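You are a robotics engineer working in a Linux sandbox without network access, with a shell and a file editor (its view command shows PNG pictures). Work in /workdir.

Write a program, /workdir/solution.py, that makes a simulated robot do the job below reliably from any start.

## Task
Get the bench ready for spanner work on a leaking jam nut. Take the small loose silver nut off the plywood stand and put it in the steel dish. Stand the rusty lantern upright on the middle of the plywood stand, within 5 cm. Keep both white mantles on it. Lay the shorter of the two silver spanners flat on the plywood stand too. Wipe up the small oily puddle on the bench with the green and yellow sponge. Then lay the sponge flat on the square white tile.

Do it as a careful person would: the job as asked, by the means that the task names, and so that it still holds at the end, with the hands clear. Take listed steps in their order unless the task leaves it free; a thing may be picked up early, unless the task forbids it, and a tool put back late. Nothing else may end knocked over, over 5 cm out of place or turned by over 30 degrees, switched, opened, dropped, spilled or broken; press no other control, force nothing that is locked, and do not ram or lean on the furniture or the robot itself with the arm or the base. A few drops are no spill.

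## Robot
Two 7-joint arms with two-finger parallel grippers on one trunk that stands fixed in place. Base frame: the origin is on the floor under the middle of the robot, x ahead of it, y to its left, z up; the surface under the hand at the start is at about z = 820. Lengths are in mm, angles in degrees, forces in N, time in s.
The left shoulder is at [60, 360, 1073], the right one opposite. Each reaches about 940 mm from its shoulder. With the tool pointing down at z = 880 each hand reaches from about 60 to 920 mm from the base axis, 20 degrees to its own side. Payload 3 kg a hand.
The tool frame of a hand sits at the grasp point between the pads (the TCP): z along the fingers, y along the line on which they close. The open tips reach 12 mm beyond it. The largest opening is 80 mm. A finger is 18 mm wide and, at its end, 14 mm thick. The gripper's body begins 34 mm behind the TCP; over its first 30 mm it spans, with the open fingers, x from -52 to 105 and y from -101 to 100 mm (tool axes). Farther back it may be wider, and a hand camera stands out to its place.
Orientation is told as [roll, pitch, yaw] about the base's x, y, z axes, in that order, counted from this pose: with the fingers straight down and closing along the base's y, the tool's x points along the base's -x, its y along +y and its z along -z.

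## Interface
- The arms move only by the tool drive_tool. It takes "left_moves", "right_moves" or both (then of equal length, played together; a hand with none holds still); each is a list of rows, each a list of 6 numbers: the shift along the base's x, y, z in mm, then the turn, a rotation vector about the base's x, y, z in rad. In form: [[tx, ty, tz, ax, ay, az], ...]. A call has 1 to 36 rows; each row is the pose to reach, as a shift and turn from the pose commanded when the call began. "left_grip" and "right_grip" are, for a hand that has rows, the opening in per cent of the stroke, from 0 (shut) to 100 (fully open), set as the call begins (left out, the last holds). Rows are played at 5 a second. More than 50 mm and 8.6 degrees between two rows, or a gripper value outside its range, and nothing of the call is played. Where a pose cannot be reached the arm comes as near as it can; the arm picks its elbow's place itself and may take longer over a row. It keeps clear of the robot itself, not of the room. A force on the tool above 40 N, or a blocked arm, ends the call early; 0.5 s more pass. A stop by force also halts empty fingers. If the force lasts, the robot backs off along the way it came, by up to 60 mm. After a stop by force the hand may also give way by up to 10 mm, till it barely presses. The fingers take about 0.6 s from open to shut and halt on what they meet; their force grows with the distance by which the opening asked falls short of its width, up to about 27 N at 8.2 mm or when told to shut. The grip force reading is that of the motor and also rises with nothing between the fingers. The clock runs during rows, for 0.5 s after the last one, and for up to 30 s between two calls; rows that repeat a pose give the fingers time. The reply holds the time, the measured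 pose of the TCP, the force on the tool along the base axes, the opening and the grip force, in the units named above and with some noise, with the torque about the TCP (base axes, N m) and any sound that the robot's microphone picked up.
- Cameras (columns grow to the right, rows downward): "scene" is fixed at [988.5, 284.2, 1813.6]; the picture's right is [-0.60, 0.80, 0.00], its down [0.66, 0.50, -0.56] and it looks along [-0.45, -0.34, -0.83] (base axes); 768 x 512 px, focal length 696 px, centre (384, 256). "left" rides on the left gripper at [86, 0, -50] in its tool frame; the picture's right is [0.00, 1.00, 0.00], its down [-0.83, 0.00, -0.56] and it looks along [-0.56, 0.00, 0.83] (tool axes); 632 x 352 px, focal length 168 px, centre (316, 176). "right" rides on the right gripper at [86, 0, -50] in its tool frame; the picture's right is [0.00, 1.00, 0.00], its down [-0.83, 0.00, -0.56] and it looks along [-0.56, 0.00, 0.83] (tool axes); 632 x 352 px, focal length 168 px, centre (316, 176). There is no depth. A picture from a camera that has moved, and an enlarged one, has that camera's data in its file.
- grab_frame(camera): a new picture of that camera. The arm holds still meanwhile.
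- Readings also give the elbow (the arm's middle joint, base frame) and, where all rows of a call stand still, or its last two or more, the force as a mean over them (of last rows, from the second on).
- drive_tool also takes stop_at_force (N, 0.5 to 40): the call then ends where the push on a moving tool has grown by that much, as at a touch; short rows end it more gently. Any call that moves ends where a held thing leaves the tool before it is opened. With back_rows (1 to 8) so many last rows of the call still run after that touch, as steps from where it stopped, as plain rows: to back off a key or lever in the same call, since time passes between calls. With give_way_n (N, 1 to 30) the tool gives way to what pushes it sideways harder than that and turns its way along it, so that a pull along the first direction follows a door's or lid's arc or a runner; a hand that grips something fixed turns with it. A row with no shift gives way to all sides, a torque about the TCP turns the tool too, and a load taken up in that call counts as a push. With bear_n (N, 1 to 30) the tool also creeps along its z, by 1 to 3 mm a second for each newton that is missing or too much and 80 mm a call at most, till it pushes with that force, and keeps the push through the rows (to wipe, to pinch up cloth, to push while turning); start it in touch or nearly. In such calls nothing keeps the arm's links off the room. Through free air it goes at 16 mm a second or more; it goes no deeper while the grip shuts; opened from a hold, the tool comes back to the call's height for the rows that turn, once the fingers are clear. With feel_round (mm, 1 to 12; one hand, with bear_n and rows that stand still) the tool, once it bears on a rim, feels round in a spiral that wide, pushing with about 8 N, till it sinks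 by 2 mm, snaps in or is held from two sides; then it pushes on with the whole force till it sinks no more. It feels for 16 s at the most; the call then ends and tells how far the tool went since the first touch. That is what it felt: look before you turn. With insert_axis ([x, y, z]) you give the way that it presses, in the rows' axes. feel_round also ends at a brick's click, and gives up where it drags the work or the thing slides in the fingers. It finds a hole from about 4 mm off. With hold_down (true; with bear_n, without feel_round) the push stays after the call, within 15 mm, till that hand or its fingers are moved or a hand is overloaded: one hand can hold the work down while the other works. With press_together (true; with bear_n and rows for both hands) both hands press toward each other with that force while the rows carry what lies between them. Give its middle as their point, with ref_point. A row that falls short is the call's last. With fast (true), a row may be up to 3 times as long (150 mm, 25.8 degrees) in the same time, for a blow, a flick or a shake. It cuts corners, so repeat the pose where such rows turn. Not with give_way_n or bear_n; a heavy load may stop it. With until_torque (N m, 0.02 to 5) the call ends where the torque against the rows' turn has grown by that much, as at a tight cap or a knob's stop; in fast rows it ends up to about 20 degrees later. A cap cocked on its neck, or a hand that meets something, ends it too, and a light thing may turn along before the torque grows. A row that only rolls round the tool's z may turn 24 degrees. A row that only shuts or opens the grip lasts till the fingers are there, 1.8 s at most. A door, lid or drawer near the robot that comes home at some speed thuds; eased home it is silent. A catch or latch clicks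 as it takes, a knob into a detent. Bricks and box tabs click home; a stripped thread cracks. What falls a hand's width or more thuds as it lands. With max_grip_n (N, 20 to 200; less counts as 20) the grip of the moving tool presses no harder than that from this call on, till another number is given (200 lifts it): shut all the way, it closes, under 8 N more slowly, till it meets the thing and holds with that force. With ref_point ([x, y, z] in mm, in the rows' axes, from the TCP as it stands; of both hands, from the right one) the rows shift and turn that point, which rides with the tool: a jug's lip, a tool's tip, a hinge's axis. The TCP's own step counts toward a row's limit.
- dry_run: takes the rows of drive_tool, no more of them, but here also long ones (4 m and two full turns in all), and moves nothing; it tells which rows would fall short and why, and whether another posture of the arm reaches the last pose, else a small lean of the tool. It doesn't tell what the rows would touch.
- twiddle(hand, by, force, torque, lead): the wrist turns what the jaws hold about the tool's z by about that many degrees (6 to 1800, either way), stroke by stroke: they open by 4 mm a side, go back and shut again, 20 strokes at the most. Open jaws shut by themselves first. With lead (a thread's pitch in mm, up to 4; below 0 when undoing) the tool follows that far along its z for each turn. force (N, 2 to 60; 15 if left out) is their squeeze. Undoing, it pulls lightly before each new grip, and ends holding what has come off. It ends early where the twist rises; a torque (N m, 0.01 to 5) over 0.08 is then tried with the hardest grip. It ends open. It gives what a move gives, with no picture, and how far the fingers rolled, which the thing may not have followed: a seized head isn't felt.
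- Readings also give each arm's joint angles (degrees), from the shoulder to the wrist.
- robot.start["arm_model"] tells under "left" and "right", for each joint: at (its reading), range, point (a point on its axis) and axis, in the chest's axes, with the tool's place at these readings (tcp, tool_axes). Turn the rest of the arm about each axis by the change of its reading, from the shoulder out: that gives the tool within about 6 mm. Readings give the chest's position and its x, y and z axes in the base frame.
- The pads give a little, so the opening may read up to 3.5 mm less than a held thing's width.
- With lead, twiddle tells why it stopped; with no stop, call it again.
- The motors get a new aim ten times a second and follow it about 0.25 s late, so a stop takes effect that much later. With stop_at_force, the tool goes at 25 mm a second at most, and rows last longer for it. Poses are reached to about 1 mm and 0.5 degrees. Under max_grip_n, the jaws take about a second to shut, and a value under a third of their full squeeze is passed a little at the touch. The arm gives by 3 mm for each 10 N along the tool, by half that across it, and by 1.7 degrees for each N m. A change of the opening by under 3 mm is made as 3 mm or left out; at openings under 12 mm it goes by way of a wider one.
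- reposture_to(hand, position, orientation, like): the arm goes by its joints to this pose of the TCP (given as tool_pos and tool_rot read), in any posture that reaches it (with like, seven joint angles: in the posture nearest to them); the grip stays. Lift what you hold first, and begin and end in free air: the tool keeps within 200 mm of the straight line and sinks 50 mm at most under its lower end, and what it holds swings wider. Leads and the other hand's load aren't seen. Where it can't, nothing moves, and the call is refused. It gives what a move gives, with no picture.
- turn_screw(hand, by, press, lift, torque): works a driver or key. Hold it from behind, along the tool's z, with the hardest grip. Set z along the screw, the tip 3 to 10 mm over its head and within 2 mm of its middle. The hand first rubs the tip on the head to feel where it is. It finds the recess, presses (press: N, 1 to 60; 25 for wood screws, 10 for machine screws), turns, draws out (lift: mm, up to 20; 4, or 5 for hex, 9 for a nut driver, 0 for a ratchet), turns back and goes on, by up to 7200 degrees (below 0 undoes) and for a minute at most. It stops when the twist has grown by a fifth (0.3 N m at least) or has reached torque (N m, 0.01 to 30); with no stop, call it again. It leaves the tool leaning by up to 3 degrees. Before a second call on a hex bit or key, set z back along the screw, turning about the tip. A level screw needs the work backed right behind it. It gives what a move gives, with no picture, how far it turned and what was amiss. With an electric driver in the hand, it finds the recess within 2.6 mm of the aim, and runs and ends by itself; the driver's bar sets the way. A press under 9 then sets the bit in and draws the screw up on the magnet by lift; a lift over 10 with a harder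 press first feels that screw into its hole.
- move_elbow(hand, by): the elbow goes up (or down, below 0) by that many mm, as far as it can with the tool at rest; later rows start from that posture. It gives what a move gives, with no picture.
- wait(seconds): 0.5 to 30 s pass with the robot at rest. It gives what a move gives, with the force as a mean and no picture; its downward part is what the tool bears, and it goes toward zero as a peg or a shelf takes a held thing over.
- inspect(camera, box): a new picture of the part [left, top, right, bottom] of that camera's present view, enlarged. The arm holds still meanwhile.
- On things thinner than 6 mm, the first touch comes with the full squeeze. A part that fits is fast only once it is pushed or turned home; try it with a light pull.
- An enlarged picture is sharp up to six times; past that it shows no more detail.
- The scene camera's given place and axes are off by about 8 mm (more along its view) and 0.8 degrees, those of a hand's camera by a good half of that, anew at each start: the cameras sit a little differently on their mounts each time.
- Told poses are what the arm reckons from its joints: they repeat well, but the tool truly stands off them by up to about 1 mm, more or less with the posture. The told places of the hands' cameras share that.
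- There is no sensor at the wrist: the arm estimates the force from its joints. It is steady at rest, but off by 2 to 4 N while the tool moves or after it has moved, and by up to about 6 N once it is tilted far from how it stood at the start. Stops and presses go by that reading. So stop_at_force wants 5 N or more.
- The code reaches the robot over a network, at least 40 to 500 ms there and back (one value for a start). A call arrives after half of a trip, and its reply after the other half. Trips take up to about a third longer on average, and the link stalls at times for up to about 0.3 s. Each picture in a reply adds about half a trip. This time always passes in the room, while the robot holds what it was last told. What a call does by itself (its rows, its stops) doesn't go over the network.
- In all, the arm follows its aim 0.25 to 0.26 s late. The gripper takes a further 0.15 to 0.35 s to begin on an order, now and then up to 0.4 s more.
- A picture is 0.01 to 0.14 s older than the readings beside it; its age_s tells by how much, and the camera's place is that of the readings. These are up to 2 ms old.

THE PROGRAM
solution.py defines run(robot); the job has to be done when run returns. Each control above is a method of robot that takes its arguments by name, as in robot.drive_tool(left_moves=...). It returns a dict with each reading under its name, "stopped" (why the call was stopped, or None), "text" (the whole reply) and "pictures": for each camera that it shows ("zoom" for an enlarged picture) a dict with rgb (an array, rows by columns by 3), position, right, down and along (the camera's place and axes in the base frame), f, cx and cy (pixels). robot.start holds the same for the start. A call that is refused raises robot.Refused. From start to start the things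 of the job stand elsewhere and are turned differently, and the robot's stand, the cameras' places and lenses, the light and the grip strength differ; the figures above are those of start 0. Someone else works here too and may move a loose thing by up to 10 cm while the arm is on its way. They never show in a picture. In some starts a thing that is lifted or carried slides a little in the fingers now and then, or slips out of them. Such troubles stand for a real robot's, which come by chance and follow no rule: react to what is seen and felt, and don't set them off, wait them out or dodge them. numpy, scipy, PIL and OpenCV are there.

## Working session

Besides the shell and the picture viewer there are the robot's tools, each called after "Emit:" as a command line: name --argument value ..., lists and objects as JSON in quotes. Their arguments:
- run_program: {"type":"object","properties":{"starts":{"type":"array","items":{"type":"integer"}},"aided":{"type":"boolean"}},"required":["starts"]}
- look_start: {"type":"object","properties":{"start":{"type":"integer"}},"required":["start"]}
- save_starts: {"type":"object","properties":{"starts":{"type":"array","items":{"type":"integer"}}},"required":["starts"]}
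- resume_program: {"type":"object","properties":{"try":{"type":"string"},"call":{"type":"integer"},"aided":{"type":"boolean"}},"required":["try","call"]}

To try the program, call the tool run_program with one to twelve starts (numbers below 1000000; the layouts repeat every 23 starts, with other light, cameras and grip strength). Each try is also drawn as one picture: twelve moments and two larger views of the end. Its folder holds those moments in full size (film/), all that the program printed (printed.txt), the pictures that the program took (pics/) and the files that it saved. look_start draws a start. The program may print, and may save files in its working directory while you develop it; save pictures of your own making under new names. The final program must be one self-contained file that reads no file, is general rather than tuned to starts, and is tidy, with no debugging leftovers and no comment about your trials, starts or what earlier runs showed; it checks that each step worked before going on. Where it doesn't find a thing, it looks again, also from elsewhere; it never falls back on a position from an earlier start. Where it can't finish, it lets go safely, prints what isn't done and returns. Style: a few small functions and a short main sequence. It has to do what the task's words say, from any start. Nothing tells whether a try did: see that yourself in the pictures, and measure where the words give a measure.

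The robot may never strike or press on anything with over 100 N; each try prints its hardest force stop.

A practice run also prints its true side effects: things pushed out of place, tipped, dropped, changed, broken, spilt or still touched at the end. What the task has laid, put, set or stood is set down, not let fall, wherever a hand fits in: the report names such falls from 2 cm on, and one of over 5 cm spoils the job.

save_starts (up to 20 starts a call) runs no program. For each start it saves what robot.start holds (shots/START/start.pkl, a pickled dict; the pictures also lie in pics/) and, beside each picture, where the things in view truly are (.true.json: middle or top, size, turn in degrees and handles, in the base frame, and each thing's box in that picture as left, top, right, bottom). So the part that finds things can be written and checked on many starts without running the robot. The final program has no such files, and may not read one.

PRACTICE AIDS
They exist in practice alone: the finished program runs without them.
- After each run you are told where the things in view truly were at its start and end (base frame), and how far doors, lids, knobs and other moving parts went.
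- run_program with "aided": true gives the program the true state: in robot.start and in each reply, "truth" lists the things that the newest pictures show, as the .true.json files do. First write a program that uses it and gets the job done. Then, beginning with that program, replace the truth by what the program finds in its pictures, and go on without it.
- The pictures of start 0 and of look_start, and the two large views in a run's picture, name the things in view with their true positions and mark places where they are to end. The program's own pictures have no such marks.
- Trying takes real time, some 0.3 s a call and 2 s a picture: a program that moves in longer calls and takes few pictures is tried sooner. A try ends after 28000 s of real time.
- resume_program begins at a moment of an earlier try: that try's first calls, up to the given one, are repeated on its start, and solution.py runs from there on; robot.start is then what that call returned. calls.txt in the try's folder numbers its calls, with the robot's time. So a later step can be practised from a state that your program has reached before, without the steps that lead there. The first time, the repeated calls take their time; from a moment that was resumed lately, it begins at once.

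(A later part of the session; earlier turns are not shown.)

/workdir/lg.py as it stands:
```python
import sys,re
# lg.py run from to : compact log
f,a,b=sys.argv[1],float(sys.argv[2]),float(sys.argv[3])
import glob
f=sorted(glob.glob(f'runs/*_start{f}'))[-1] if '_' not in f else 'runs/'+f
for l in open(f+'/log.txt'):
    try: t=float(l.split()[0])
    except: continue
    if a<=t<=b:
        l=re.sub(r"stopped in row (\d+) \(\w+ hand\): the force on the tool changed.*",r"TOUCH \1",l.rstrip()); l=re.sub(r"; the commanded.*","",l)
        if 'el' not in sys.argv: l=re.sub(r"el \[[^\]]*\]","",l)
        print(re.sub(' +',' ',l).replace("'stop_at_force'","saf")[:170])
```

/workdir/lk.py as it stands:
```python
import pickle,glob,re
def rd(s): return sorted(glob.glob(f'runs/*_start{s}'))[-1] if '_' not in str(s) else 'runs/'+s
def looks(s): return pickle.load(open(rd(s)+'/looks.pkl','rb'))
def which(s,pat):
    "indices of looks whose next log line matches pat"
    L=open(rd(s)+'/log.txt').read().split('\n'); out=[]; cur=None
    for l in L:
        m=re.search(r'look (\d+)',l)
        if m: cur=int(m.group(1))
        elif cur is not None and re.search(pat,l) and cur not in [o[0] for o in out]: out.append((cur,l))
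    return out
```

Emit:
run_program --starts '[2,7,13,15,12,17]' --aided true

```text
start 2: the program ran to its end; ended at 98 s after 49 calls; force stops 0; side effects: sponge was laid on the spill, not wiped over it; picture: runs/020_start2/film.png
truly, at the start (base frame, mm): hood nut middle [747.0, 121.0, 890.0], turned -119.0 degrees; steel parts dish middle [443.0, -231.0, 841.0], turned 72.0 degrees; pressure lantern middle [440.0, 300.0, 987.0], turned -90.0 degrees; plywood work stand top [700.0, 81.0, 885.0], turned -84.0 degrees; five-sixteenths spanner middle [479.0, -14.0, 822.0], turned 88.0 degrees; sponge middle [324.0, -36.0, 836.0]; glue drip tile middle [801.0, -250.0, 823.0], turned 163.0 degrees; lantern mantle middle [451.0, 281.0, 1023.0], turned -90.0 degrees; lantern mantle middle [451.0, 324.0, 1024.0], turned -90.0 degrees; looped generator tube middle [430.0, 296.0, 1004.0], turned -90.0 degrees; lantern bail middle [470.0, 258.0, 938.0], turned to -0.0 degrees (shut 0.0, open 160.0); fuel valve wheel middle [454.0, 224.0, 924.0], turned to 0.0 degrees (shut 0.0, open 180.0); long gas lighter middle [636.0, -333.0, 829.0], turned -90.0 degrees; pump plunger middle [580.0, -300.0, 830.0], slid to 0.0 (shut 0.0, open 90.0); lighter trigger middle [624.0, -309.0, 829.0], slid to -0.0 (shut 0.0, open 9.0); brass hand pump middle [580.0, -230.0, 830.0], turned 90.0 degrees
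truly, at the end (base frame, mm): hood nut middle [443.0, -230.0, 839.0], turned 68.0 degrees; steel parts dish middle [443.0, -231.0, 841.0], turned 72.0 degrees; pressure lantern middle [440.0, 300.0, 987.0], turned -90.0 degrees; plywood work stand top [700.0, 81.0, 885.0], turned -84.0 degrees; five-sixteenths spanner middle [479.0, -14.0, 822.0], turned 88.0 degrees; sponge middle [324.0, -36.0, 836.0]; glue drip tile middle [801.0, -250.0, 823.0], turned 163.0 degrees; right mantle holder middle [451.0, 279.0, 1047.0], turned to 0.0 degrees (shut 0.0, open 8.0); lantern mantle middle [451.0, 324.0, 1024.0], turned -90.0 degrees; lantern mantle middle [451.0, 281.0, 1023.0], turned -90.0 degrees; looped generator tube middle [430.0, 296.0, 1004.0], turned -90.0 degrees; filler cap middle [363.0, 297.0, 903.0], turned -90.0 degrees; lantern bail middle [470.0, 258.0, 938.0], turned to -0.0 degrees (shut 0.0, open 160.0); fuel valve wheel middle [454.0, 224.0, 924.0], turned to 0.0 degrees (shut 0.0, open 180.0)
truly, parts that move: lantern bail turns from 0 (shut) to 160 (open) degrees: -0 at the start, -0 to -0 on the way, -0 at the end; fuel valve wheel turns from 0 (shut) to 180 (open) degrees: 0 at the start, 0 to 0 on the way, 0 at the end; pump plunger slides from 0 (shut) to 90 (open) mm: 0 at the start, 0 to 0 on the way, 0 at the end; lighter trigger slides from 0 (shut) to 9 (open) mm: -0 at the start, -0 to -0 on the way, -0 at the end; cable tie tail turns from 0 (shut) to -80 (open) degrees: -0 at the start, -0 to -0 on the way, -0 at the end; right mantle holder turns from 0 (shut) to 8 (open) degrees: 0 at the start, 0 to 0 on the way, 0 at the end; glue gun trigger turns from 0 (shut) to 16 (open) degrees: -0 at the start, -0 to -0 on the way, -0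 at the end; stove case handle turns from 0 (shut) to 90 (open) degrees: -0 at the start, -0 to -0 on the way, -0 at the end
Setback: dropped on purpose
The job is done.

start 7: the program ran to its end; ended at 104 s after 47 calls; force stops 0; side effects: sponge was laid on the spill, not wiped over it; picture: runs/020_start7/film.png
truly, at the start (base frame, mm): hood nut middle [705.0, 10.0, 890.0], turned 58.0 degrees; steel parts dish middle [375.0, -292.0, 841.0], turned -122.0 degrees; pressure lantern middle [440.0, 250.0, 987.0], turned -90.0 degrees; plywood work stand top [700.0, 31.0, 885.0], turned -84.0 degrees; five-sixteenths spanner middle [315.0, -91.0, 822.0], turned 135.0 degrees; sponge middle [309.0, 54.0, 836.0]; glue drip tile middle [728.0, -246.0, 823.0], turned 10.0 degrees; lantern mantle middle [451.0, 274.0, 1024.0], turned -90.0 degrees; lantern mantle middle [451.0, 231.0, 1023.0], turned -90.0 degrees; generator jam nut middle [442.0, 244.0, 958.0], turned to 0.0 degrees (shut 0.0, open 1440.0); lantern bail middle [470.0, 208.0, 938.0], turned to -0.0 degrees (shut 0.0, open 160.0); brass hand pump middle [580.0, -280.0, 830.0], turned 90.0 degrees; fuel valve wheel middle [454.0, 174.0, 924.0], turned to 0.0 degrees (shut 0.0, open 180.0); pump plunger middle [580.0, -350.0, 830.0], slid to 0.0 (shut 0.0, open 90.0); long gas lighter middle [636.0, -383.0, 829.0], turned -90.0 degrees; lighter trigger middle [624.0, -359.0, 829.0], slid to -0.0 (shut 0.0, open 9.0)
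truly, at the end (base frame, mm): hood nut middle [374.0, -292.0, 839.0], turned -118.0 degrees; steel parts dish middle [375.0, -292.0, 841.0], turned -122.0 degrees; pressure lantern middle [440.0, 250.0, 987.0], turned -90.0 degrees; plywood work stand top [700.0, 31.0, 885.0], turned -84.0 degrees; five-sixteenths spanner middle [315.0, -91.0, 822.0], turned 135.0 degrees; sponge middle [309.0, 54.0, 836.0]; glue drip tile middle [728.0, -246.0, 823.0], turned 10.0 degrees; lantern mantle middle [451.0, 274.0, 1024.0], turned -90.0 degrees; right mantle holder middle [451.0, 229.0, 1047.0], turned to 0.0 degrees (shut 0.0, open 8.0); looped generator tube middle [430.0, 246.0, 1004.0], turned -90.0 degrees; lantern mantle middle [451.0, 231.0, 1023.0], turned -90.0 degrees; filler cap middle [363.0, 247.0, 903.0], turned -90.0 degrees; lantern bail middle [470.0, 208.0, 938.0], turned to -0.0 degrees (shut 0.0, open 160.0)
truly, parts that move: generator jam nut turns from 0 (shut) to 1440 (open) degrees: 0 at the start, 0 to 0 on the way, 0 at the end; lantern bail turns from 0 (shut) to 160 (open) degrees: -0 at the start, -0 to -0 on the way, -0 at the end; fuel valve wheel turns from 0 (shut) to 180 (open) degrees: 0 at the start, 0 to 0 on the way, 0 at the end; pump plunger slides from 0 (shut) to 90 (open) mm: 0 at the start, 0 to 0 on the way, 0 at the end; lighter trigger slides from 0 (shut) to 9 (open) mm: -0 at the start, -0 to -0 on the way, -0 at the end; right mantle holder turns from 0 (shut) to 8 (open) degrees: 0 at the start, 0 to 0 on the way, 0 at the end; cable tie tail turns from 0 (shut) to -80 (open) degrees: -0 at the start, -0 to -0 on the way, -0 at the end; glue gun trigger turns from 0 (shut) to 16 (open) degrees: -0 at the start, -0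 to -0 on the way, -0 at the end
Setback: dropped on purpose
The job is done.

start 13: the program ran to its end; ended at 300 s after 214 calls; force stops 0; side effects: hood nut was dropped, not set down; sponge was laid on the spill, not wiped over it; hood nut was let fall 9 cm into its place; picture: runs/020_start13/film.png
truly, at the start (base frame, mm): hood nut middle [799.0, 141.0, 890.0], turned 172.0 degrees; steel parts dish middle [501.0, -278.0, 841.0], turned 131.0 degrees; pressure lantern middle [490.0, 250.0, 987.0], turned -90.0 degrees; plywood work stand top [750.0, 31.0, 885.0], turned -84.0 degrees; five-sixteenths spanner middle [351.0, -171.0, 822.0], turned 98.0 degrees; sponge middle [463.0, -71.0, 836.0]; glue drip tile middle [822.0, -254.0, 823.0], turned 99.0 degrees; right mantle holder middle [501.0, 229.0, 1047.0], turned to 0.0 degrees (shut 0.0, open 8.0); left mantle holder middle [501.0, 272.0, 1047.0], turned to 0.0 degrees (shut 0.0, open 8.0); lantern mantle middle [501.0, 231.0, 1023.0], turned -90.0 degrees; looped generator tube middle [480.0, 246.0, 1004.0], turned -90.0 degrees; lantern mantle middle [501.0, 274.0, 1024.0], turned -90.0 degrees; lantern bail middle [520.0, 208.0, 938.0], turned to -0.0 degrees (shut 0.0, open 160.0); fuel valve wheel middle [504.0, 174.0, 924.0], turned to 0.0 degrees (shut 0.0, open 180.0); filler cap middle [413.0, 247.0, 903.0], turned -90.0 degrees; brass hand pump middle [630.0, -280.0, 830.0], turned 90.0 degrees
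truly, at the end (base frame, mm): steel parts dish middle [501.0, -278.0, 841.0], turned 131.0 degrees; pressure lantern middle [490.0, 250.0, 987.0], turned -90.0 degrees; plywood work stand top [750.0, 31.0, 885.0], turned -84.0 degrees; five-sixteenths spanner middle [351.0, -171.0, 822.0], turned 98.0 degrees; sponge middle [463.0, -71.0, 836.0]; glue drip tile middle [822.0, -254.0, 823.0], turned 99.0 degrees; left mantle holder middle [501.0, 272.0, 1047.0], turned to 0.0 degrees (shut 0.0, open 8.0); lantern mantle middle [501.0, 274.0, 1024.0], turned -90.0 degrees; right mantle holder middle [501.0, 229.0, 1047.0], turned to 0.0 degrees (shut 0.0, open 8.0); looped generator tube middle [480.0, 246.0, 1004.0], turned -90.0 degrees; lantern mantle middle [501.0, 231.0, 1023.0], turned -90.0 degrees; filler cap middle [413.0, 247.0, 903.0], turned -90.0 degrees
truly, parts that move: right mantle holder turns from 0 (shut) to 8 (open) degrees: 0 at the start, 0 to 0 on the way, 0 at the end; left mantle holder turns from 0 (shut) to 8 (open) degrees: 0 at the start, 0 to 0 on the way, 0 at the end; lantern bail turns from 0 (shut) to 160 (open) degrees: -0 at the start, -0 to -0 on the way, -0 at the end; fuel valve wheel turns from 0 (shut) to 180 (open) degrees: 0 at the start, 0 to 0 on the way, 0 at the end; generator jam nut turns from 0 (shut) to 1440 (open) degrees: 0 at the start, 0 to 0 on the way, 0 at the end; cable tie tail turns from 0 (shut) to -80 (open) degrees: -0 at the start, -0 to -0 on the way, -0 at the end; glue gun trigger turns from 0 (shut) to 16 (open) degrees: -0 at the start, -0 to -0 on the way, -0 at the end; stove case handle turns from 0 (shut) to 90 (open) degrees: -0 at the start, -0 to -0 on the way, -0 at the end
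Setback: dropped on purpose
Setback: stopped in row 36 (right hand): the held thing left the tool; the commanded pose is now the measured one
Setback: no pose in reach leaves the hand room
Setback: no pose in reach leaves the hand room
Setback: no pose in reach leaves the hand room
Setback: no pose in reach leaves the hand room
Setback: no pose in reach leaves the hand room
Setback: no pose in reach leaves the hand room
Not done: put the nut in the dish

start 15: the program ran to its end; ended at 92 s after 57 calls; force stops 0; side effects: sponge was laid on the spill, not wiped over it; picture: runs/020_start15/film.png
truly, at the start (base frame, mm): hood nut middle [750.0, -50.0, 890.0], turned 24.0 degrees; steel parts dish middle [465.0, -274.0, 841.0], turned 136.0 degrees; pressure lantern middle [490.0, 250.0, 987.0], turned -90.0 degrees; plywood work stand top [750.0, 31.0, 885.0], turned -84.0 degrees; five-sixteenths spanner middle [478.0, -47.0, 822.0], turned 39.0 degrees; sponge middle [397.0, 74.0, 836.0]; glue drip tile middle [779.0, -258.0, 823.0], turned 84.0 degrees; right mantle holder middle [501.0, 229.0, 1047.0], turned to 0.0 degrees (shut 0.0, open 8.0); left mantle holder middle [501.0, 272.0, 1047.0], turned to 0.0 degrees (shut 0.0, open 8.0); lantern mantle middle [501.0, 231.0, 1023.0], turned -90.0 degrees; lantern mantle middle [501.0, 274.0, 1024.0], turned -90.0 degrees; looped generator tube middle [480.0, 246.0, 1004.0], turned -90.0 degrees; generator jam nut middle [492.0, 243.0, 958.0], turned to 0.0 degrees (shut 0.0, open 1440.0); lantern bail middle [520.0, 208.0, 938.0], turned to -0.0 degrees (shut 0.0, open 160.0); fuel valve wheel middle [504.0, 174.0, 924.0], turned to 0.0 degrees (shut 0.0, open 180.0); filler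 cap middle [413.0, 247.0, 903.0], turned -90.0 degrees
truly, at the end (base frame, mm): hood nut middle [465.0, -273.0, 839.0], turned 122.0 degrees; steel parts dish middle [465.0, -274.0, 841.0], turned 136.0 degrees; pressure lantern middle [490.0, 250.0, 987.0], turned -90.0 degrees; plywood work stand top [750.0, 31.0, 885.0], turned -84.0 degrees; five-sixteenths spanner middle [478.0, -47.0, 822.0], turned 39.0 degrees; sponge middle [397.0, 74.0, 836.0]; glue drip tile middle [779.0, -258.0, 823.0], turned 84.0 degrees; left mantle holder middle [501.0, 272.0, 1047.0], turned to 0.0 degrees (shut 0.0, open 8.0); lantern mantle middle [501.0, 274.0, 1024.0], turned -90.0 degrees; right mantle holder middle [501.0, 229.0, 1047.0], turned to 0.0 degrees (shut 0.0, open 8.0); looped generator tube middle [480.0, 246.0, 1004.0], turned -90.0 degrees; lantern mantle middle [501.0, 231.0, 1023.0], turned -90.0 degrees; filler cap middle [413.0, 247.0, 903.0], turned -90.0 degrees
truly, parts that move: right mantle holder turns from 0 (shut) to 8 (open) degrees: 0 at the start, 0 to 0 on the way, 0 at the end; left mantle holder turns from 0 (shut) to 8 (open) degrees: 0 at the start, 0 to 0 on the way, 0 at the end; generator jam nut turns from 0 (shut) to 1440 (open) degrees: 0 at the start, 0 to 0 on the way, 0 at the end; lantern bail turns from 0 (shut) to 160 (open) degrees: -0 at the start, -0 to -0 on the way, -0 at the end; fuel valve wheel turns from 0 (shut) to 180 (open) degrees: 0 at the start, 0 to 0 on the way, 0 at the end; cable tie tail turns from 0 (shut) to -80 (open) degrees: -0 at the start, -0 to -0 on the way, -0 at the end; glue gun trigger turns from 0 (shut) to 16 (open) degrees: -0 at the start, -0 to -0 on the way, -0 at the end; stove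 case handle turns from 0 (shut) to 90 (open) degrees: -0 at the start, -0 to -0 on the way, -0 at the end
Setback: dropped on purpose
The job is done.

start 12: the program ran to its end; ended at 118 s after 69 calls; force stops 0; side effects: sponge was laid on the spill, not wiped over it; picture: runs/020_start12/film.png
truly, at the start (base frame, mm): hood nut middle [840.0, -78.0, 890.0], turned 26.0 degrees; steel parts dish middle [470.0, -378.0, 841.0], turned 77.0 degrees; pressure lantern middle [540.0, 200.0, 987.0], turned -90.0 degrees; plywood work stand top [800.0, -19.0, 885.0], turned -84.0 degrees; five-sixteenths spanner middle [515.0, -95.0, 822.0], turned -15.0 degrees; sponge middle [432.0, 59.0, 836.0]; glue drip tile middle [839.0, -345.0, 823.0], turned -75.0 degrees; lantern mantle middle [551.0, 181.0, 1023.0], turned -90.0 degrees; lantern mantle middle [551.0, 224.0, 1024.0], turned -90.0 degrees; looped generator tube middle [530.0, 196.0, 1004.0], turned -90.0 degrees; generator jam nut middle [542.0, 194.0, 958.0], turned to 0.0 degrees (shut 0.0, open 1440.0); lantern bail middle [570.0, 158.0, 938.0], turned to -0.0 degrees (shut 0.0, open 160.0); fuel valve wheel middle [554.0, 124.0, 924.0], turned to 0.0 degrees (shut 0.0, open 180.0); filler cap middle [463.0, 197.0, 903.0], turned -90.0 degrees; brass hand pump middle [680.0, -330.0, 830.0], turned 90.0 degrees; pump plunger middle [680.0, -400.0, 830.0], slid to 0.0 (shut 0.0, open 90.0)
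truly, at the end (base frame, mm): hood nut middle [474.0, -379.0, 839.0], turned -12.0 degrees; steel parts dish middle [470.0, -378.0, 841.0], turned 77.0 degrees; pressure lantern middle [540.0, 200.0, 987.0], turned -90.0 degrees; plywood work stand top [800.0, -19.0, 885.0], turned -84.0 degrees; five-sixteenths spanner middle [515.0, -95.0, 822.0], turned -15.0 degrees; sponge middle [432.0, 59.0, 836.0]; glue drip tile middle [839.0, -345.0, 823.0], turned -75.0 degrees; lantern mantle middle [551.0, 224.0, 1024.0], turned -90.0 degrees; looped generator tube middle [530.0, 196.0, 1004.0], turned -90.0 degrees; lantern mantle middle [551.0, 181.0, 1023.0], turned -90.0 degrees
truly, parts that move: generator jam nut turns from 0 (shut) to 1440 (open) degrees: 0 at the start, 0 to 0 on the way, 0 at the end; lantern bail turns from 0 (shut) to 160 (open) degrees: -0 at the start, -0 to -0 on the way, -0 at the end; fuel valve wheel turns from 0 (shut) to 180 (open) degrees: 0 at the start, 0 to 0 on the way, 0 at the end; pump plunger slides from 0 (shut) to 90 (open) mm: 0 at the start, 0 to 0 on the way, 0 at the end; right mantle holder turns from 0 (shut) to 8 (open) degrees: 0 at the start, 0 to 0 on the way, 0 at the end; cable tie tail turns from 0 (shut) to -80 (open) degrees: -0 at the start, -0 to -0 on the way, -0 at the end; glue gun trigger turns from 0 (shut) to 16 (open) degrees: -0 at the start, -0 to -0 on the way, -0 at the end; stove case handle turns from 0 (shut) to 90 (open) degrees: -0 at the start, -0 to -0 on the way, -0 at the end
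Setback: the fingers missed the nut
Setback: dropped on purpose
The job is done.

start 17: the program ran to its end; ended at 165 s after 103 calls; force stops 0; side effects: sponge was laid on the spill, not wiped over it; picture: runs/020_start17/film.png
truly, at the start (base frame, mm): hood nut middle [814.0, 42.0, 890.0], turned 27.0 degrees; steel parts dish middle [454.0, -491.0, 841.0], turned 7.0 degrees; pressure lantern middle [440.0, 200.0, 987.0], turned -90.0 degrees; plywood work stand top [700.0, -19.0, 885.0], turned -84.0 degrees; five-sixteenths spanner middle [371.0, -167.0, 822.0], turned 3.0 degrees; sponge middle [323.0, -43.0, 836.0]; glue drip tile middle [718.0, -389.0, 823.0], turned 98.0 degrees; right mantle holder middle [451.0, 179.0, 1047.0], turned to 0.0 degrees (shut 0.0, open 8.0); lantern mantle middle [451.0, 181.0, 1023.0], turned -90.0 degrees; lantern mantle middle [451.0, 224.0, 1024.0], turned -90.0 degrees; looped generator tube middle [430.0, 196.0, 1004.0], turned -90.0 degrees; lantern bail middle [470.0, 158.0, 938.0], turned to -0.0 degrees (shut 0.0, open 160.0); fuel valve wheel middle [454.0, 124.0, 924.0], turned to 0.0 degrees (shut 0.0, open 180.0); filler cap middle [363.0, 197.0, 903.0], turned -90.0 degrees; hard foam pad middle [730.0, 222.0, 840.0], turned -90.0 degrees; stove knob middle [800.0, 179.0, 878.0], turned -69.0 degrees
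truly, at the end (base frame, mm): hood nut middle [462.0, -492.0, 842.0], turned -11.0 degrees; steel parts dish middle [454.0, -491.0, 841.0], turned 7.0 degrees; pressure lantern middle [440.0, 200.0, 987.0], turned -90.0 degrees; plywood work stand top [701.0, -17.0, 885.0], turned -84.0 degrees; five-sixteenths spanner middle [371.0, -167.0, 822.0], turned 3.0 degrees; sponge middle [323.0, -43.0, 836.0]; glue drip tile middle [718.0, -389.0, 823.0], turned 98.0 degrees; lantern mantle middle [451.0, 224.0, 1024.0], turned -90.0 degrees; right mantle holder middle [451.0, 179.0, 1047.0], turned to 0.0 degrees (shut 0.0, open 8.0); looped generator tube middle [430.0, 196.0, 1004.0], turned -90.0 degrees; lantern mantle middle [451.0, 181.0, 1023.0], turned -90.0 degrees
truly, parts that move: right mantle holder turns from 0 (shut) to 8 (open) degrees: 0 at the start, 0 to 0 on the way, 0 at the end; lantern bail turns from 0 (shut) to 160 (open) degrees: -0 at the start, -0 to -0 on the way, -0 at the end; fuel valve wheel turns from 0 (shut) to 180 (open) degrees: 0 at the start, 0 to 0 on the way, 0 at the end; left mantle holder turns from 0 (shut) to 8 (open) degrees: 0 at the start, 0 to 0 on the way, 0 at the end; cable tie tail turns from 0 (shut) to -80 (open) degrees: -0 at the start, -0 to -0 on the way, -0 at the end; glue gun trigger turns from 0 (shut) to 16 (open) degrees: -0 at the start, -0 to -0 on the way, -0 at the end; stove case handle turns from 0 (shut) to 90 (open) degrees: -0 at the start, -0 to -0 on the way, -0 at the end; pump plunger slides from 0 (shut) to 90 (open) mm: 0 at the start, 0 to 0 on the way, 0 at the end
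Setback: stopped in row 4 (right hand): the held thing left the tool; the commanded pose is now the measured one
Setback: dropped on purpose
Setback: stopped in row 13 (right hand): the held thing left the tool; the commanded pose is now the measured one
The job is done.
```

```bash
cd /workdir; python lg.py 13 0 400 | grep -A60 DROPPED | cut -c1-150; echo; python lg.py 17 0 400 | grep -v "look\|see_\|choose" | cut -c1-150 | sed -n 8,70p
```

```text
 89.8 DROPPED at [606.2 -144.9 929.4 13.3 0.2]
 89.8 SETBACK dropped on purpose
 92.0 r n7 [605.8 -145.2 1040.0 13.3 -0.2] op 40.6 gf 0.0 F [-0.5 -0.9 -2.3] 
 92.0 choose 3 [504.0 -278.0 848.0 10.5 0.0] room 38
 94.2 r n6 [504.0 -277.8 987.8 10.7 0.3] op 40.6 gf 0.2 F [-0.6 0.7 0.0] 
 94.2 look 7 right [504.0 -278.0 850.0] 110
 94.2 see_dish [502.2 -278.0 820.0] yaw 0.0 [] [0.74] 0.2s
 94.2 choose 3 [502.2 -278.0 848.0 10.5 0.0] room 38
 94.2 look 8 right [502.2 -278.0 848.0] 70
 94.2 nut_is_in_dish False [0.74] 8.0s
 98.9 r n13 [400.1 -149.5 1329.8 0.3 0.1] op 40.6 gf 0.1 F [-1.2 0.3 -0.7] 
 98.9 look 9 right [750.7 31.3 890.0] 210
 98.9 see_nut [607.7 -144.2 820.0] yaw 0.0 [] [0.53] 0.1s
 98.9 choose 3 [502.2 -278.0 848.0 10.5 0.0] room 38
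 98.9 choose 42 [604.6 -145.4 832.2 201.5 -28.0] room 8
 107.6 r n36 [527.7 -167.0 997.4 178.8 -25.1] op 40.6 gf 0.1 F [-0.8 0.5 -0.6] 
 110.4 r n10 [543.8 -170.2 956.7 201.1 -27.6] op 40.6 gf 0.1 F [-1.1 1.9 -0.3] 
 110.4 look 10 right [607.7 -144.2 825.0] 60
 110.4 see_nut [604.4 -146.4 820.0] yaw 0.0 [] [0.56] 0.1s
 110.4 choose 42 [601.4 -147.6 832.2 201.4 -28.0] room 8
 112.1 r n1 [540.2 -171.1 955.7 201.5 -28.3] op 40.6 gf 0.0 F [0.8 1.9 -0.8] 
 114.3 r n7 [600.8 -147.5 871.7 201.5 -28.0] op 40.6 gf 0.0 F [-1.1 2.2 -1.9] 
 118.6 r n21 {saf: 6} [601.2 -148.3 835.1 201.5 -28.3] op 40.6 gf 0.0 F [-0.1 0.8 -0.3] TOUCH 17
 119.7 r n1 [601.5 -148.3 836.4 201.5 -28.3] op 40.6 gf 0.2 F [0.7 1.2 -1.7] 
 121.1 r n1 {'right_grip': 0.0} [601.5 -148.3 836.8 201.5 -28.1] op 14.3 gf 32.0 F [0.0 0.8 -1.3] 
 124.0 r n10 [601.5 -147.9 930.3 201.5 -28.3] op 14.3 gf 32.3 F [-0.7 0.4 -1.4] 
 132.2 r n36 [586.3 -168.9 929.4 25.4 -2.1] op 0.0 gf 21.4 F [-0.4 -0.4 -0.6] stopped in row 36 (right hand): the held thing left the tool
 132.2 SETBACK stopped in row 36 (right hand): the held thing left the tool
 133.9 r n1 {'right_grip': 50.0} [585.9 -169.3 929.4 25.5 -2.1] op 40.0 gf 0.0 F [-0.4 -0.2 -0.3] 
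 136.1 r n7 [589.4 -167.7 1039.9 25.5 -2.0] op 40.0 gf 0.0 F [0.2 -0.1 -0.3] 
 136.1 choose 3 [502.2 -278.0 848.0 10.5 0.0] room 38
 138.2 r n5 [502.4 -277.8 987.5 10.5 0.1] op 40.0 gf 0.0 F [0.0 -0.5 -0.2] 
 138.2 look 11 right [502.2 -278.0 850.0] 110
 138.2 see_dish [502.0 -277.8 820.0] yaw 0.0 [] [0.74] 0.2s
 138.2 choose 3 [502.0 -277.8 848.0 10.5 0.0] room 38
 138.2 look 12 right [502.0 -277.8 848.0] 70
 138.2 nut_is_in_dish False [0.74] 7.5s
 142.8 r n13 [399.8 -149.7 1329.5 0.2 -0.2] op 40.0 gf 0.0 F [-0.4 -0.7 -1.0] 
 142.8 look 13 right [750.7 31.3 890.0] 210
 142.8 see_nut None [0.23] 0.1s
 142.8 look 14 right [337.5 -400.0 825.0] 180.0
 142.8 see_nut None [] 0.1s
 142.8 look 15 right [337.5 -130.0 825.0] 180.0
 142.8 see_nut [231.3 -161.2 820.0] yaw 0.0 [] [0.19 0.21 0.3 0.35] 0.2s
 142.8 choose 3 [502.0 -277.8 848.0 10.5 0.0] room 38
 142.8 choose 42 [231.3 -161.2 833.0 49.2 0.0] room 23
 148.2 r n13 [230.9 -161.7 973.2 48.7 -0.0] op 40.0 gf 0.0 F [-0.8 1.7 -0.2] 
 148.2 look 16 right [231.3 -161.2 825.0] 60
 148.2 see_nut None [] 0.1s
 148.2 look 17 right [231.3 -161.2 825.0] 180
 148.2 see_nut None [] 0.1s
 153.2 r n15 [520.4 -109.9 1290.0 0.2 15.0] op 40.0 gf 0.0 F [-0.9 0.3 0.2] 
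 153.2 look 18 right [750.7 31.3 890.0] 210
 153.2 see_nut None [] 0.1s
 153.2 look 19 right [650.0 -364.0 825.0] 176.0
 153.2 see_nut None [] 0.1s
 153.2 look 20 right [650.0 -100.0 825.0] 176.0
 153.2 see_nut None [0.16] 0.1s
 153.2 look 21 right [650.0 164.0 825.0] 176.0
 153.2 see_nut None [] 0.1s
 153.2 look 22 right [870.0 -364.0 825.0] 176.0

 19.7 r n7 [810.0 41.1 936.8 28.0 20.0] op 39.9 gf 0.0 F [-0.3 0.2 -0.3] 
 24.5 r n21 {saf: 6} [811.4 41.5 899.4 28.4 19.9] op 39.9 gf 0.1 F [-0.1 0.3 0.5] TOUCH 20
 25.3 r n1 [811.4 41.6 900.3 28.5 20.0] op 39.9 gf 0.0 F [-0.6 0.2 -0.6] 
 26.6 r n1 {'right_grip': 0.0} [811.5 41.6 901.2 28.5 20.0] op 14.9 gf 30.0 F [0.8 1.4 1.4] 
 28.0 r n4 [810.7 41.5 929.3 28.5 20.0] op 0.0 gf 23.3 F [0.2 0.9 -0.2] stopped in row 4 (right hand): the held thing left the tool
 28.0 SETBACK stopped in row 4 (right hand): the held thing left the tool
 29.2 r n1 {'right_grip': 50.0} [810.7 41.5 929.3 28.5 20.0] op 39.9 gf 0.0 F [0.2 0.9 -0.1] 
 31.3 r n7 [777.9 23.5 1032.5 28.5 20.0] op 39.9 gf 0.1 F [-1.1 1.0 -0.5] 
 36.0 r n20 [449.6 -489.2 988.3 -18.2 0.2] op 39.9 gf 0.0 F [-0.3 1.3 -0.9] 
 37.4 r n1 [456.3 -491.2 987.6 -18.2 -0.1] op 39.9 gf 0.0 F [-1.1 0.2 -0.7] 
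 37.4 nut_is_in_dish False [0.66] 11.0s
 41.5 r n16 [399.4 -149.6 1330.3 -0.2 -0.1] op 39.9 gf 0.1 F [-1.4 0.3 -0.6] 
 46.2 r n17 [764.8 13.2 1029.7 28.0 19.8] op 39.9 gf 0.1 F [-0.1 0.8 0.5] 
 48.5 r n7 [804.4 37.7 936.3 28.0 19.9] op 39.9 gf 0.1 F [0.3 1.9 -0.6] 
 53.3 r n21 {saf: 6} [805.0 37.2 899.2 28.4 20.1] op 39.9 gf 0.1 F [0.6 1.8 0.9] TOUCH 21
 54.2 r n1 [805.0 37.0 900.3 28.4 20.2] op 39.9 gf 0.0 F [0.3 0.3 0.4] 
 55.6 r n1 {'right_grip': 0.0} [805.0 37.0 900.3 28.4 20.2] op 15.1 gf 30.1 F [0.1 0.6 0.5] 
 57.0 r n4 [804.5 37.4 930.4 28.4 20.2] op 15.1 gf 30.0 F [0.4 -0.1 0.3] 
 61.9 r n21 [632.0 -224.2 930.2 -0.9 7.6] op 15.1 gf 30.5 F [-0.2 0.9 -0.2] 
 63.0 r n2 {'right_grip': 50.125} [632.1 -224.2 930.1 -0.9 7.6] op 40.1 gf 0.2 F [-0.2 0.8 -0.2] 
 63.0 DROPPED at [632.1 -224.2 930.1 -0.9 7.6]
 63.0 SETBACK dropped on purpose
 65.0 r n7 [617.8 -223.0 1039.0 -0.9 7.6] op 40.1 gf 0.1 F [-0.7 1.1 -1.4] 
 67.9 r n11 [455.6 -490.1 988.5 -18.3 -0.3] op 40.1 gf 0.1 F [-0.8 2.0 0.2] 
 67.9 nut_is_in_dish False [0.66] 9.0s
 72.5 r n16 [400.2 -150.0 1329.5 -0.3 0.1] op 40.1 gf 0.0 F [-2.0 0.6 -1.1] 
 77.0 r n14 [224.6 -161.0 973.1 50.4 -0.0] op 40.1 gf 0.1 F [-1.0 -0.3 -0.1] 
 81.3 r n15 [519.3 -110.5 1289.8 0.4 15.0] op 40.1 gf 0.1 F [-0.7 0.1 -0.5] 
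 86.3 r n9 [420.3 -329.5 1230.0 24.8 5.2] op 40.1 gf 0.0 F [-0.4 1.2 -0.2] 
 95.4 r n31 [606.0 -281.7 955.8 -105.7 -28.1] op 40.1 gf 0.0 F [1.1 2.8 0.5] 
 97.8 r n7 [624.1 -220.5 874.7 -105.3 -28.3] op 40.1 gf 0.1 F [-1.9 -7.1 8.5] 
 99.0 r n22 {saf: 6} [623.2 -217.8 870.2 -105.4 -28.2] op 39.9 gf 0.0 F [0.1 0.6 -3.2] TOUCH 3
 103.4 r n21 {saf: 6} [623.3 -216.9 835.1 -105.5 -27.8] op 40.1 gf 0.1 F [1.6 1.7 0.6] TOUCH 19
 104.2 r n1 [623.4 -217.2 835.8 -105.5 -27.8] op 40.1 gf 0.2 F [1.7 1.5 0.0] 
 105.5 r n1 {'right_grip': 0.0} [623.7 -216.8 836.8 -105.5 -27.8] op 14.7 gf 29.6 F [1.4 0.5 2.5] 
 108.1 r n10 [623.3 -217.3 929.1 -105.5 -27.8] op 14.7 gf 30.2 F [0.4 0.9 1.6] 
 111.4 r n21 [558.7 -322.4 929.8 -47.5 -9.4] op 0.0 gf 23.7 F [-1.3 1.4 -1.6] stopped in row 13 (right hand): the held thing left the tool
 111.4 SETBACK stopped in row 13 (right hand): the held thing left the tool
 112.7 r n1 {'right_grip': 50.0} [558.5 -322.4 930.2 -47.6 -9.3] op 39.9 gf 0.1 F [-1.1 1.3 -1.0] 
 114.7 r n7 [570.2 -335.8 1038.7 -47.6 -9.3] op 39.9 gf 0.2 F [-1.0 0.1 0.2] 
 116.8 r n7 [455.8 -489.6 987.8 -17.9 0.1] op 39.9 gf 0.1 F [-0.9 0.0 -0.8] 
 116.8 nut_is_in_dish False [0.68] 6.1s
 121.6 r n17 [520.5 -110.2 1290.4 -0.3 14.6] op 39.9 gf 0.1 F [0.2 0.9 -0.6] 
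 126.4 r n9 [419.5 -330.2 1229.7 25.2 5.5] op 39.9 gf 0.2 F [-1.2 0.5 -0.2] 
 129.8 r n10 [516.9 -344.8 955.7 54.4 -28.2] op 39.9 gf 0.0 F [-3.4 -0.7 -2.0] 
 132.0 r n4 [495.0 -339.3 956.0 68.8 -28.2] op 39.9 gf 0.0 F [-2.1 -2.0 -1.3] 
 134.1 r n7 [471.2 -401.4 872.3 68.7 -28.2] op 39.9 gf 0.0 F [-2.2 0.0 0.1] 
 138.5 r n22 {saf: 6} [472.0 -399.9 834.9 69.1 -27.8] op 39.9 gf 0.1 F [-2.7 -1.4 -1.5] TOUCH 19
 139.3 r n1 [472.2 -400.1 836.0 69.2 -27.8] op 39.9 gf 0.1 F [-2.3 -1.2 -1.4] 
 140.8 r n1 {'right_grip': 0.0} [472.2 -400.1 835.9 69.2 -27.6] op 10.3 gf 29.5 F [-2.5 -1.9 -1.5] 
 143.4 r n10 [472.3 -399.8 930.5 69.2 -27.8] op 10.3 gf 29.6 F [-2.1 0.1 -0.6] 
 148.3 r n21 [479.7 -357.9 929.6 -18.1 0.2] op 10.3 gf 30.4 F [-0.2 0.6 -0.6] 
 150.0 r n5 [480.1 -357.8 888.5 -18.6 0.2] op 10.3 gf 29.6 F [-1.6 0.9 -0.5] 
 152.7 r n10 [455.4 -490.5 887.3 -18.4 -0.2] op 10.3 gf 30.3 F [-0.6 0.6 0.0] 
 156.7 r n21 {saf: 6} [455.4 -490.7 851.0 -18.0 -0.0] op 10.3 gf 30.3 F [-0.7 0.9 0.4] TOUCH 17
 158.0 r n1 {'right_grip': 50.0} [455.4 -490.7 851.0 -18.0 -0.0] op 40.3 gf 0.1 F [-0.8 0.8 0.1] 
 160.6 r n9 [455.3 -490.8 990.6 -18.0 -0.1] op 40.3 gf 0.1 F [-0.5 1.0 -0.6] 
 160.6 put_nut_in_dish None [0.2 0.18 0.19 0.15 0.22 0.17 0.19 0.38] 112.0s
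 160.6 nut_is_in_dish True [0.67] 3.2s
 164.6 r n12 [400.0 -330.0 1300.4 -0.1 -0.1] op 40.3 gf 0.0 F [-0.5 0.7 -0.4] 
```

View /workdir/runs/020_start13/film.png

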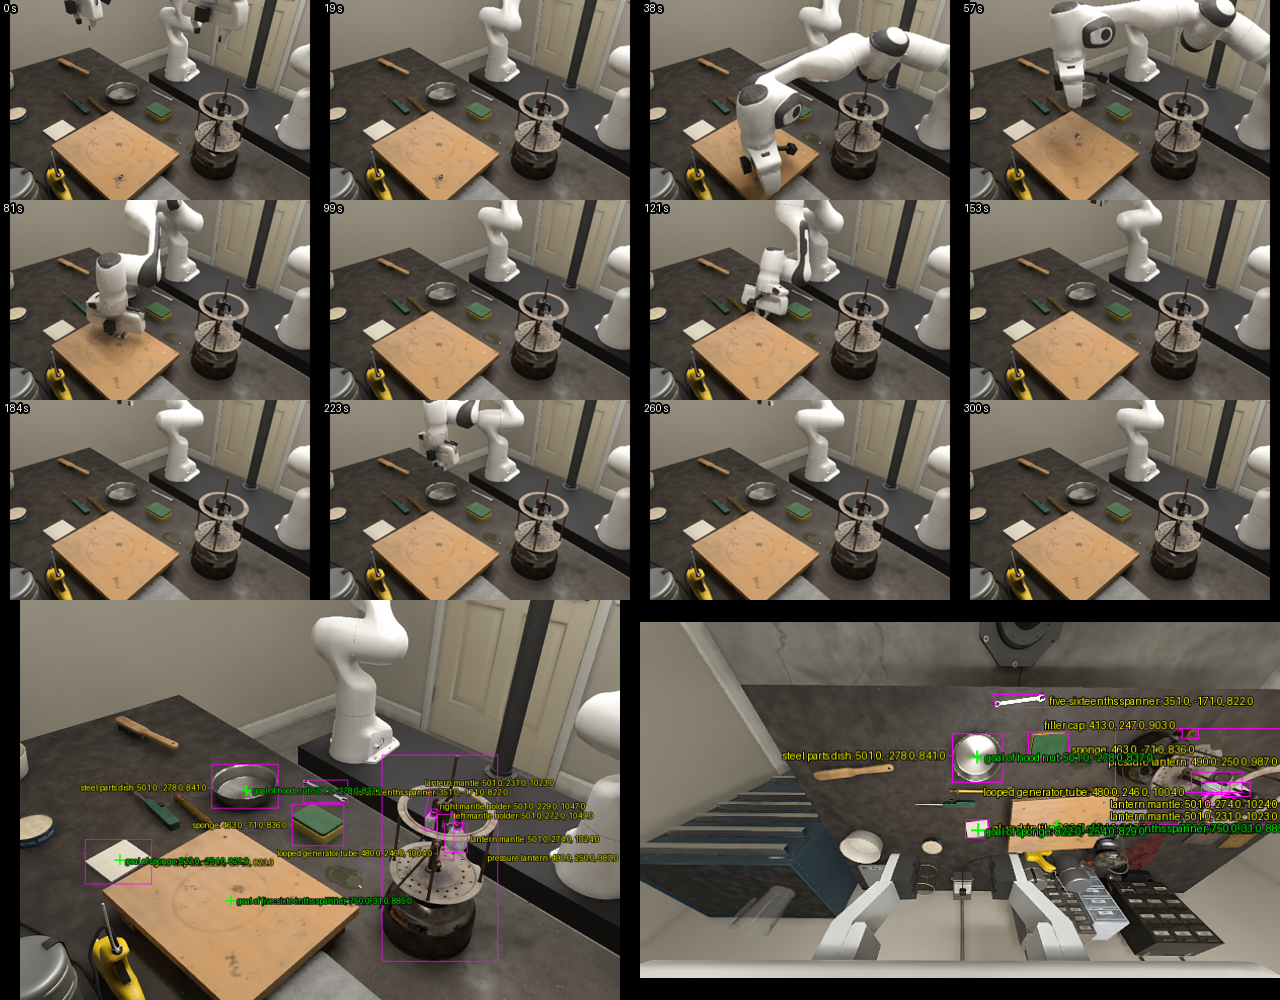

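```bash
cd /workdir && python lg.py 13 153 400 | grep "see_nut \[\|SETBACK" | cut -c1-150; ls runs/020_start13 runs/020_start13/film; grep -n "left the tool" runs/020_start13/calls.txt | cut -c1-300; tail -3 runs/020_start13/calls.txt | cut -c1-300; for s in 2 7 15 12; do echo == $s;  python lg.py $s 0 400 | grep -A40 DROPPED | grep "DROP\|see_nut \[\|choose 42\|TOUCH\|grip': 0"| cut -c1-130; done
```

```text
 166.9 see_nut [555.8 310.1 820.0] yaw 0.0 [] [0.37] 0.1s
 166.9 SETBACK no pose in reach leaves the hand room
 191.6 see_nut [556.0 310.4 820.0] yaw 0.0 [] [0.34] 0.1s
 191.6 SETBACK no pose in reach leaves the hand room
 216.4 see_nut [556.5 310.2 820.0] yaw 0.0 [] [0.34] 0.1s
 216.4 SETBACK no pose in reach leaves the hand room
 241.0 see_nut [439.2 282.7 820.0] yaw 0.0 [] [0.33 0.51] 0.1s
 241.0 SETBACK no pose in reach leaves the hand room
 265.5 see_nut [556.5 310.8 820.0] yaw 0.0 [] [0.34] 0.1s
 265.5 SETBACK no pose in reach leaves the hand room
 289.6 see_nut [555.3 309.7 820.0] yaw 0.0 [] [0.34] 0.1s
 289.6 SETBACK no pose in reach leaves the hand room
runs/020_start13:
calls.txt
film
film.png
log.txt
looks.pkl
pics
printed.txt
solution.py

runs/020_start13/film:
00_0s.png
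01_19s.png
02_38s.png
03_57s.png
04_81s.png
05_99s.png
06_121s.png
07_153s.png
08_184s.png
09_223s.png
10_260s.png
11_300s.png
212 296.0 s inspect
213 296.6 s inspect
214 299.8 s drive_tool
== 2
 34.4 DROPPED at [561.2 -92.0 929.9 21.3 3.3]
 43.4 see_nut [552.8 -91.6 820.0] yaw 0.0 [] [0.56] 0.1s
 43.4 choose 42 [549.6 -92.4 832.2 193.6 -28.0] room 12
 54.1 see_nut [556.0 -95.0 820.0] yaw 0.0 [] [0.63] 0.1s
 54.1 choose 42 [552.8 -95.7 832.2 193.1 -28.0] room 12
 62.9 r n22 {saf: 6} [552.8 -95.3 834.9 193.2 -28.0] op 41.5 gf 0.1 F [0.5 0.5 0.7] TOUCH 19
 65.1 r n1 {'right_grip': 0.0} [552.9 -95.3 837.2 192.8 -27.8] op 14.3 gf 28.1 F [0.3 0.9 1.6] 
 85.9 r n22 {saf: 6} [442.8 -230.2 852.8 18.9 0.6] op 14.3 gf 27.6 F [2.2 -0.5 -1.2] TOUCH 18
 87.6 r n9 {saf: 6} [442.6 -231.0 852.1 18.4 0.1] op 14.3 gf 27.7 F [1.6 -1.0 -0.9] TOUCH 5
 89.0 r n8 {saf: 6} [442.2 -230.5 852.0 18.4 0.1] op 14.3 gf 28.0 F [1.3 -1.2 -0.2] TOUCH 4
== 7
 38.8 DROPPED at [550.5 -131.6 929.2 17.7 -0.0]
 48.6 see_nut [537.4 -130.2 820.0] yaw 0.0 [] [0.54] 0.1s
 48.6 choose 42 [534.1 -130.0 832.2 175.7 -28.0] room 12
 59.0 see_nut [534.4 -128.8 820.0] yaw 0.0 [] [0.59] 0.1s
 59.0 choose 42 [531.2 -128.5 832.2 176.0 -28.0] room 12
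 66.8 r n21 {saf: 6} [530.9 -128.6 834.2 176.1 -28.0] op 40.0 gf 0.1 F [-0.2 -0.5 0.9] TOUCH 19
 69.6 r n1 {'right_grip': 0.0} [531.7 -128.9 837.0 176.0 -28.1] op 13.7 gf 36.9 F [0.7 -0.1 3.2] 
 90.2 r n21 {saf: 6} [375.6 -291.3 856.2 12.5 0.1] op 13.3 gf 37.2 F [-0.7 0.2 1.5] TOUCH 13
 92.0 r n11 {saf: 6} [375.1 -291.7 855.6 12.5 0.1] op 13.3 gf 36.8 F [-0.3 -0.7 0.5] TOUCH 5
 93.8 r n11 {saf: 6} [375.6 -291.7 854.6 12.0 0.1] op 13.3 gf 37.1 F [-0.4 -0.3 0.9] TOUCH 5
== 15
 31.3 DROPPED at [612.9 -157.9 930.9 14.4 0.1]
 39.1 see_nut [228.7 -165.2 820.0] yaw 0.0 [] [0.2 0.22 0.19 0.26 0.36] 0.2s
 39.1 choose 42 [228.7 -165.2 833.0 49.1 0.0] room 23
 47.4 see_nut [614.8 -158.1 820.0] yaw 0.0 [] [0.23 0.54] 0.1s
 47.4 choose 42 [614.2 -161.4 832.2 -100.0 -28.0] room 12
 53.8 see_nut [613.0 -161.1 820.0] yaw 0.0 [] [0.65] 0.1s
 53.8 choose 42 [612.4 -164.4 832.2 -100.2 -28.0] room 12
 60.4 r n22 {saf: 6} [612.4 -164.7 835.2 -100.2 -28.3] op 40.4 gf 0.1 F [-2.5 2.4 1.7] TOUCH 19
 61.8 r n7 {saf: 6} [612.4 -164.8 835.2 -100.2 -28.3] op 40.4 gf 0.1 F [-2.3 2.6 1.8] TOUCH 4
 63.2 r n7 {saf: 6} [612.4 -164.9 835.2 -100.2 -28.3] op 40.4 gf 0.0 F [-2.4 2.8 2.1] TOUCH 4
== 12
 55.3 DROPPED at [669.2 -245.7 930.8 3.3 3.3]
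 64.6 see_nut [227.2 -167.0 820.0] yaw 0.0 [] [0.28 0.17 0.35] 0.1s
 64.6 choose 42 [227.2 -167.0 833.0 49.1 0.0] room 23
 72.4 see_nut [657.4 -246.5 820.0] yaw 0.0 [] [0.53] 0.1s
 72.4 choose 42 [656.3 -249.6 832.2 -109.2 -28.0] room 14
 78.8 see_nut [654.2 -244.5 820.0] yaw 0.0 [] [0.65] 0.1s
 78.8 choose 42 [653.2 -245.1 832.9 31.0 10.0] room 13
 92.0 r n22 {saf: 6} [653.7 -244.5 846.7 30.8 10.0] op 38.9 gf 0.1 F [0.9 1.4 1.0] TOUCH 12
 93.4 r n13 {saf: 6} [653.6 -245.3 846.2 30.8 10.5] op 38.9 gf 0.2 F [-0.5 -0.3 0.3] TOUCH 3
 96.4 r n13 {saf: 6} [653.2 -245.0 833.7 31.3 10.0] op 38.9 gf 0.0 F [-0.2 1.4 1.2] TOUCH 12
```

```bash
cd /workdir && grep -l "let fall" -r runs --include=*.txt --include=*.json | head; grep -h "held thing left\|slipped out" runs/0*/log.txt | grep -v SETBACK | cut -c1-140 | head -60; echo; grep -c "" runs/019_start*/printed.txt; grep DROPPED runs/019_start*/log.txt
```

```text
  37.6 l n7  [764.8 134.0 956.7 -17.7 -0.2] op 0.0 gf 16.5 F [1.0 -0.6 1.0] el [288.8 166.1 1201.9] stopped in row 7 (left hand): the held t
 221.7 r n1 {'right_grip': 50.0} [421.2 -38.8 842.8 67.0 8.0] op 39.6 gf 6.9 F [-0.3 0.6 2.6] el [192.9 -283.9 1361.1] stopped in row 1 (rig
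  29.2 r n7  [745.4 117.9 944.0 35.2 20.6] op 0.0 gf 29.7 F [2.7 0.4 -1.1] el [327.0 -217.9 1196.9] stopped in row 5 (right hand): the held 
 129.8 r n9  [539.9 -76.3 946.3 71.2 0.2] op 0.0 gf 19.1 F [-1.0 0.6 -1.9] el [194.9 -312.0 1366.9] stopped in row 6 (right hand): the held 
  71.0 l n33  [688.9 59.3 1216.4 -27.8 39.9] op 0.0 gf 24.9 F [-1.6 0.3 0.7] el [158.9 314.0 1381.1] stopped in row 28 (left hand): the held
  28.5 r n7  [710.9 108.4 959.3 35.9 9.8] op 0.0 gf 25.4 F [0.1 1.4 -0.8] el [319.1 -216.8 1210.9] stopped in row 7 (right hand): the held t
  38.0 r n21  [441.4 -231.1 987.6 18.7 0.1] op 0.0 gf 26.4 F [1.0 0.5 -1.8] el [30.9 -338.9 1397.9] stopped in row 21 (right hand): the held
  30.8 r n20  [615.3 -99.1 970.1 21.8 0.4] op 0.0 gf 15.8 F [1.4 0.1 0.1] el [228.9 -315.0 1348.9] stopped in row 9 (right hand): the held t
 189.7 r n1 {'right_grip': 50.0} [398.7 27.1 842.4 6.4 -0.1] op 39.6 gf 7.3 F [-1.0 2.5 2.2] el [203.1 -254.8 1347.1] stopped in row 1 (righ
 185.9 r n1 {'right_grip': 50.0} [433.0 127.6 842.9 12.1 7.9] op 38.8 gf 8.0 F [0.5 0.2 0.9] el [262.9 -236.1 1297.0] stopped in row 1 (righ
  36.9 r n22  [790.5 -118.4 963.1 17.0 8.7] op 0.0 gf 17.1 F [-0.5 -0.5 0.7] el [328.0 -305.0 1251.9] stopped in row 6 (right hand): the hel
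  68.2 r n7  [816.9 -98.4 957.1 18.9 10.0] op 0.0 gf 16.6 F [-1.1 0.2 -1.7] el [348.0 -298.0 1213.1] stopped in row 6 (right hand): the held
 191.8 r n7  [576.2 -97.2 961.2 4.9 -0.2] op 0.0 gf 16.9 F [-0.4 -0.1 -0.9] el [234.8 -369.1 1347.7] stopped in row 5 (right hand): the held
 227.9 r n23 {'stop_at_force': 6} [736.8 -157.4 904.8 37.1 -0.1] op 0.0 gf 16.4 F [-1.3 0.7 1.2] el [343.1 -396.0 1232.9] stopped in row 15 
  33.4 r n24  [560.2 -103.1 929.8 15.7 3.8] op 0.0 gf 27.4 F [-0.7 0.4 0.8] el [197.0 -307.2 1365.0] stopped in row 19 (right hand): the hel
  62.8 r n14  [526.4 -188.7 930.1 4.3 3.3] op 0.0 gf 26.9 F [-1.6 1.5 -1.1] el [153.1 -331.0 1385.0] stopped in row 9 (right hand): the held
 103.2 r n8  [465.0 -348.6 888.0 1.5 -0.0] op 0.0 gf 27.5 F [-0.1 0.7 -2.3] el [122.1 -345.0 1393.0] stopped in row 8 (right hand): the held
 132.2 r n36  [586.3 -168.9 929.4 25.4 -2.1] op 0.0 gf 21.4 F [-0.4 -0.4 -0.6] el [169.1 -206.1 1339.0] stopped in row 36 (right hand): the 
  28.0 r n4  [810.7 41.5 929.3 28.5 20.0] op 0.0 gf 23.3 F [0.2 0.9 -0.2] el [347.1 -233.9 1163.9] stopped in row 4 (right hand): the held t
 111.4 r n21  [558.7 -322.4 929.8 -47.5 -9.4] op 0.0 gf 23.7 F [-1.3 1.4 -1.6] el [179.0 -379.8 1376.9] stopped in row 13 (right hand): the 

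runs/019_start2/printed.txt:9
runs/019_start3/printed.txt:3
runs/019_start4/printed.txt:3
runs/019_start5/printed.txt:4
runs/019_start6/printed.txt:2
runs/019_start7/printed.txt:9
runs/019_start8/printed.txt:2
runs/019_start9/printed.txt:2
runs/019_start2/log.txt:  34.9 DROPPED at [526.1 -132.4 929.7 19.8 1.5]
runs/019_start3/log.txt:  34.6 DROPPED at [569.1 -166.1 930.5 12.1 0.2]
runs/019_start4/log.txt:  64.8 DROPPED at [507.2 -253.2 930.6 1.0 -0.0]
runs/019_start6/log.txt:  35.9 DROPPED at [616.0 -163.5 930.0 13.0 5.5]
runs/019_start7/log.txt:  36.9 DROPPED at [513.3 -166.2 930.5 15.9 0.2]
runs/019_start8/log.txt:  35.4 DROPPED at [517.2 -179.1 930.2 11.8 1.3]
runs/019_start9/log.txt:  42.7 DROPPED at [596.1 -208.4 929.7 9.3 1.7]
```

```bash
cd /workdir && python - <<'E'
from lk import *
from PIL import Image
L=looks(13)
ims=[Image.fromarray(L[i][0]['rgb']) for i in (11,13,19,20)]
print([i.size for i in ims])
W=Image.new('RGB',(1600,1200))
for k,i in enumerate(ims):
    i.thumbnail((800,600)); W.paste(i,((k%2)*800,(k//2)*600))
W.save('view/a.png')
E
```

```text
[(632, 352), (632, 352), (632, 352), (632, 352)]
```

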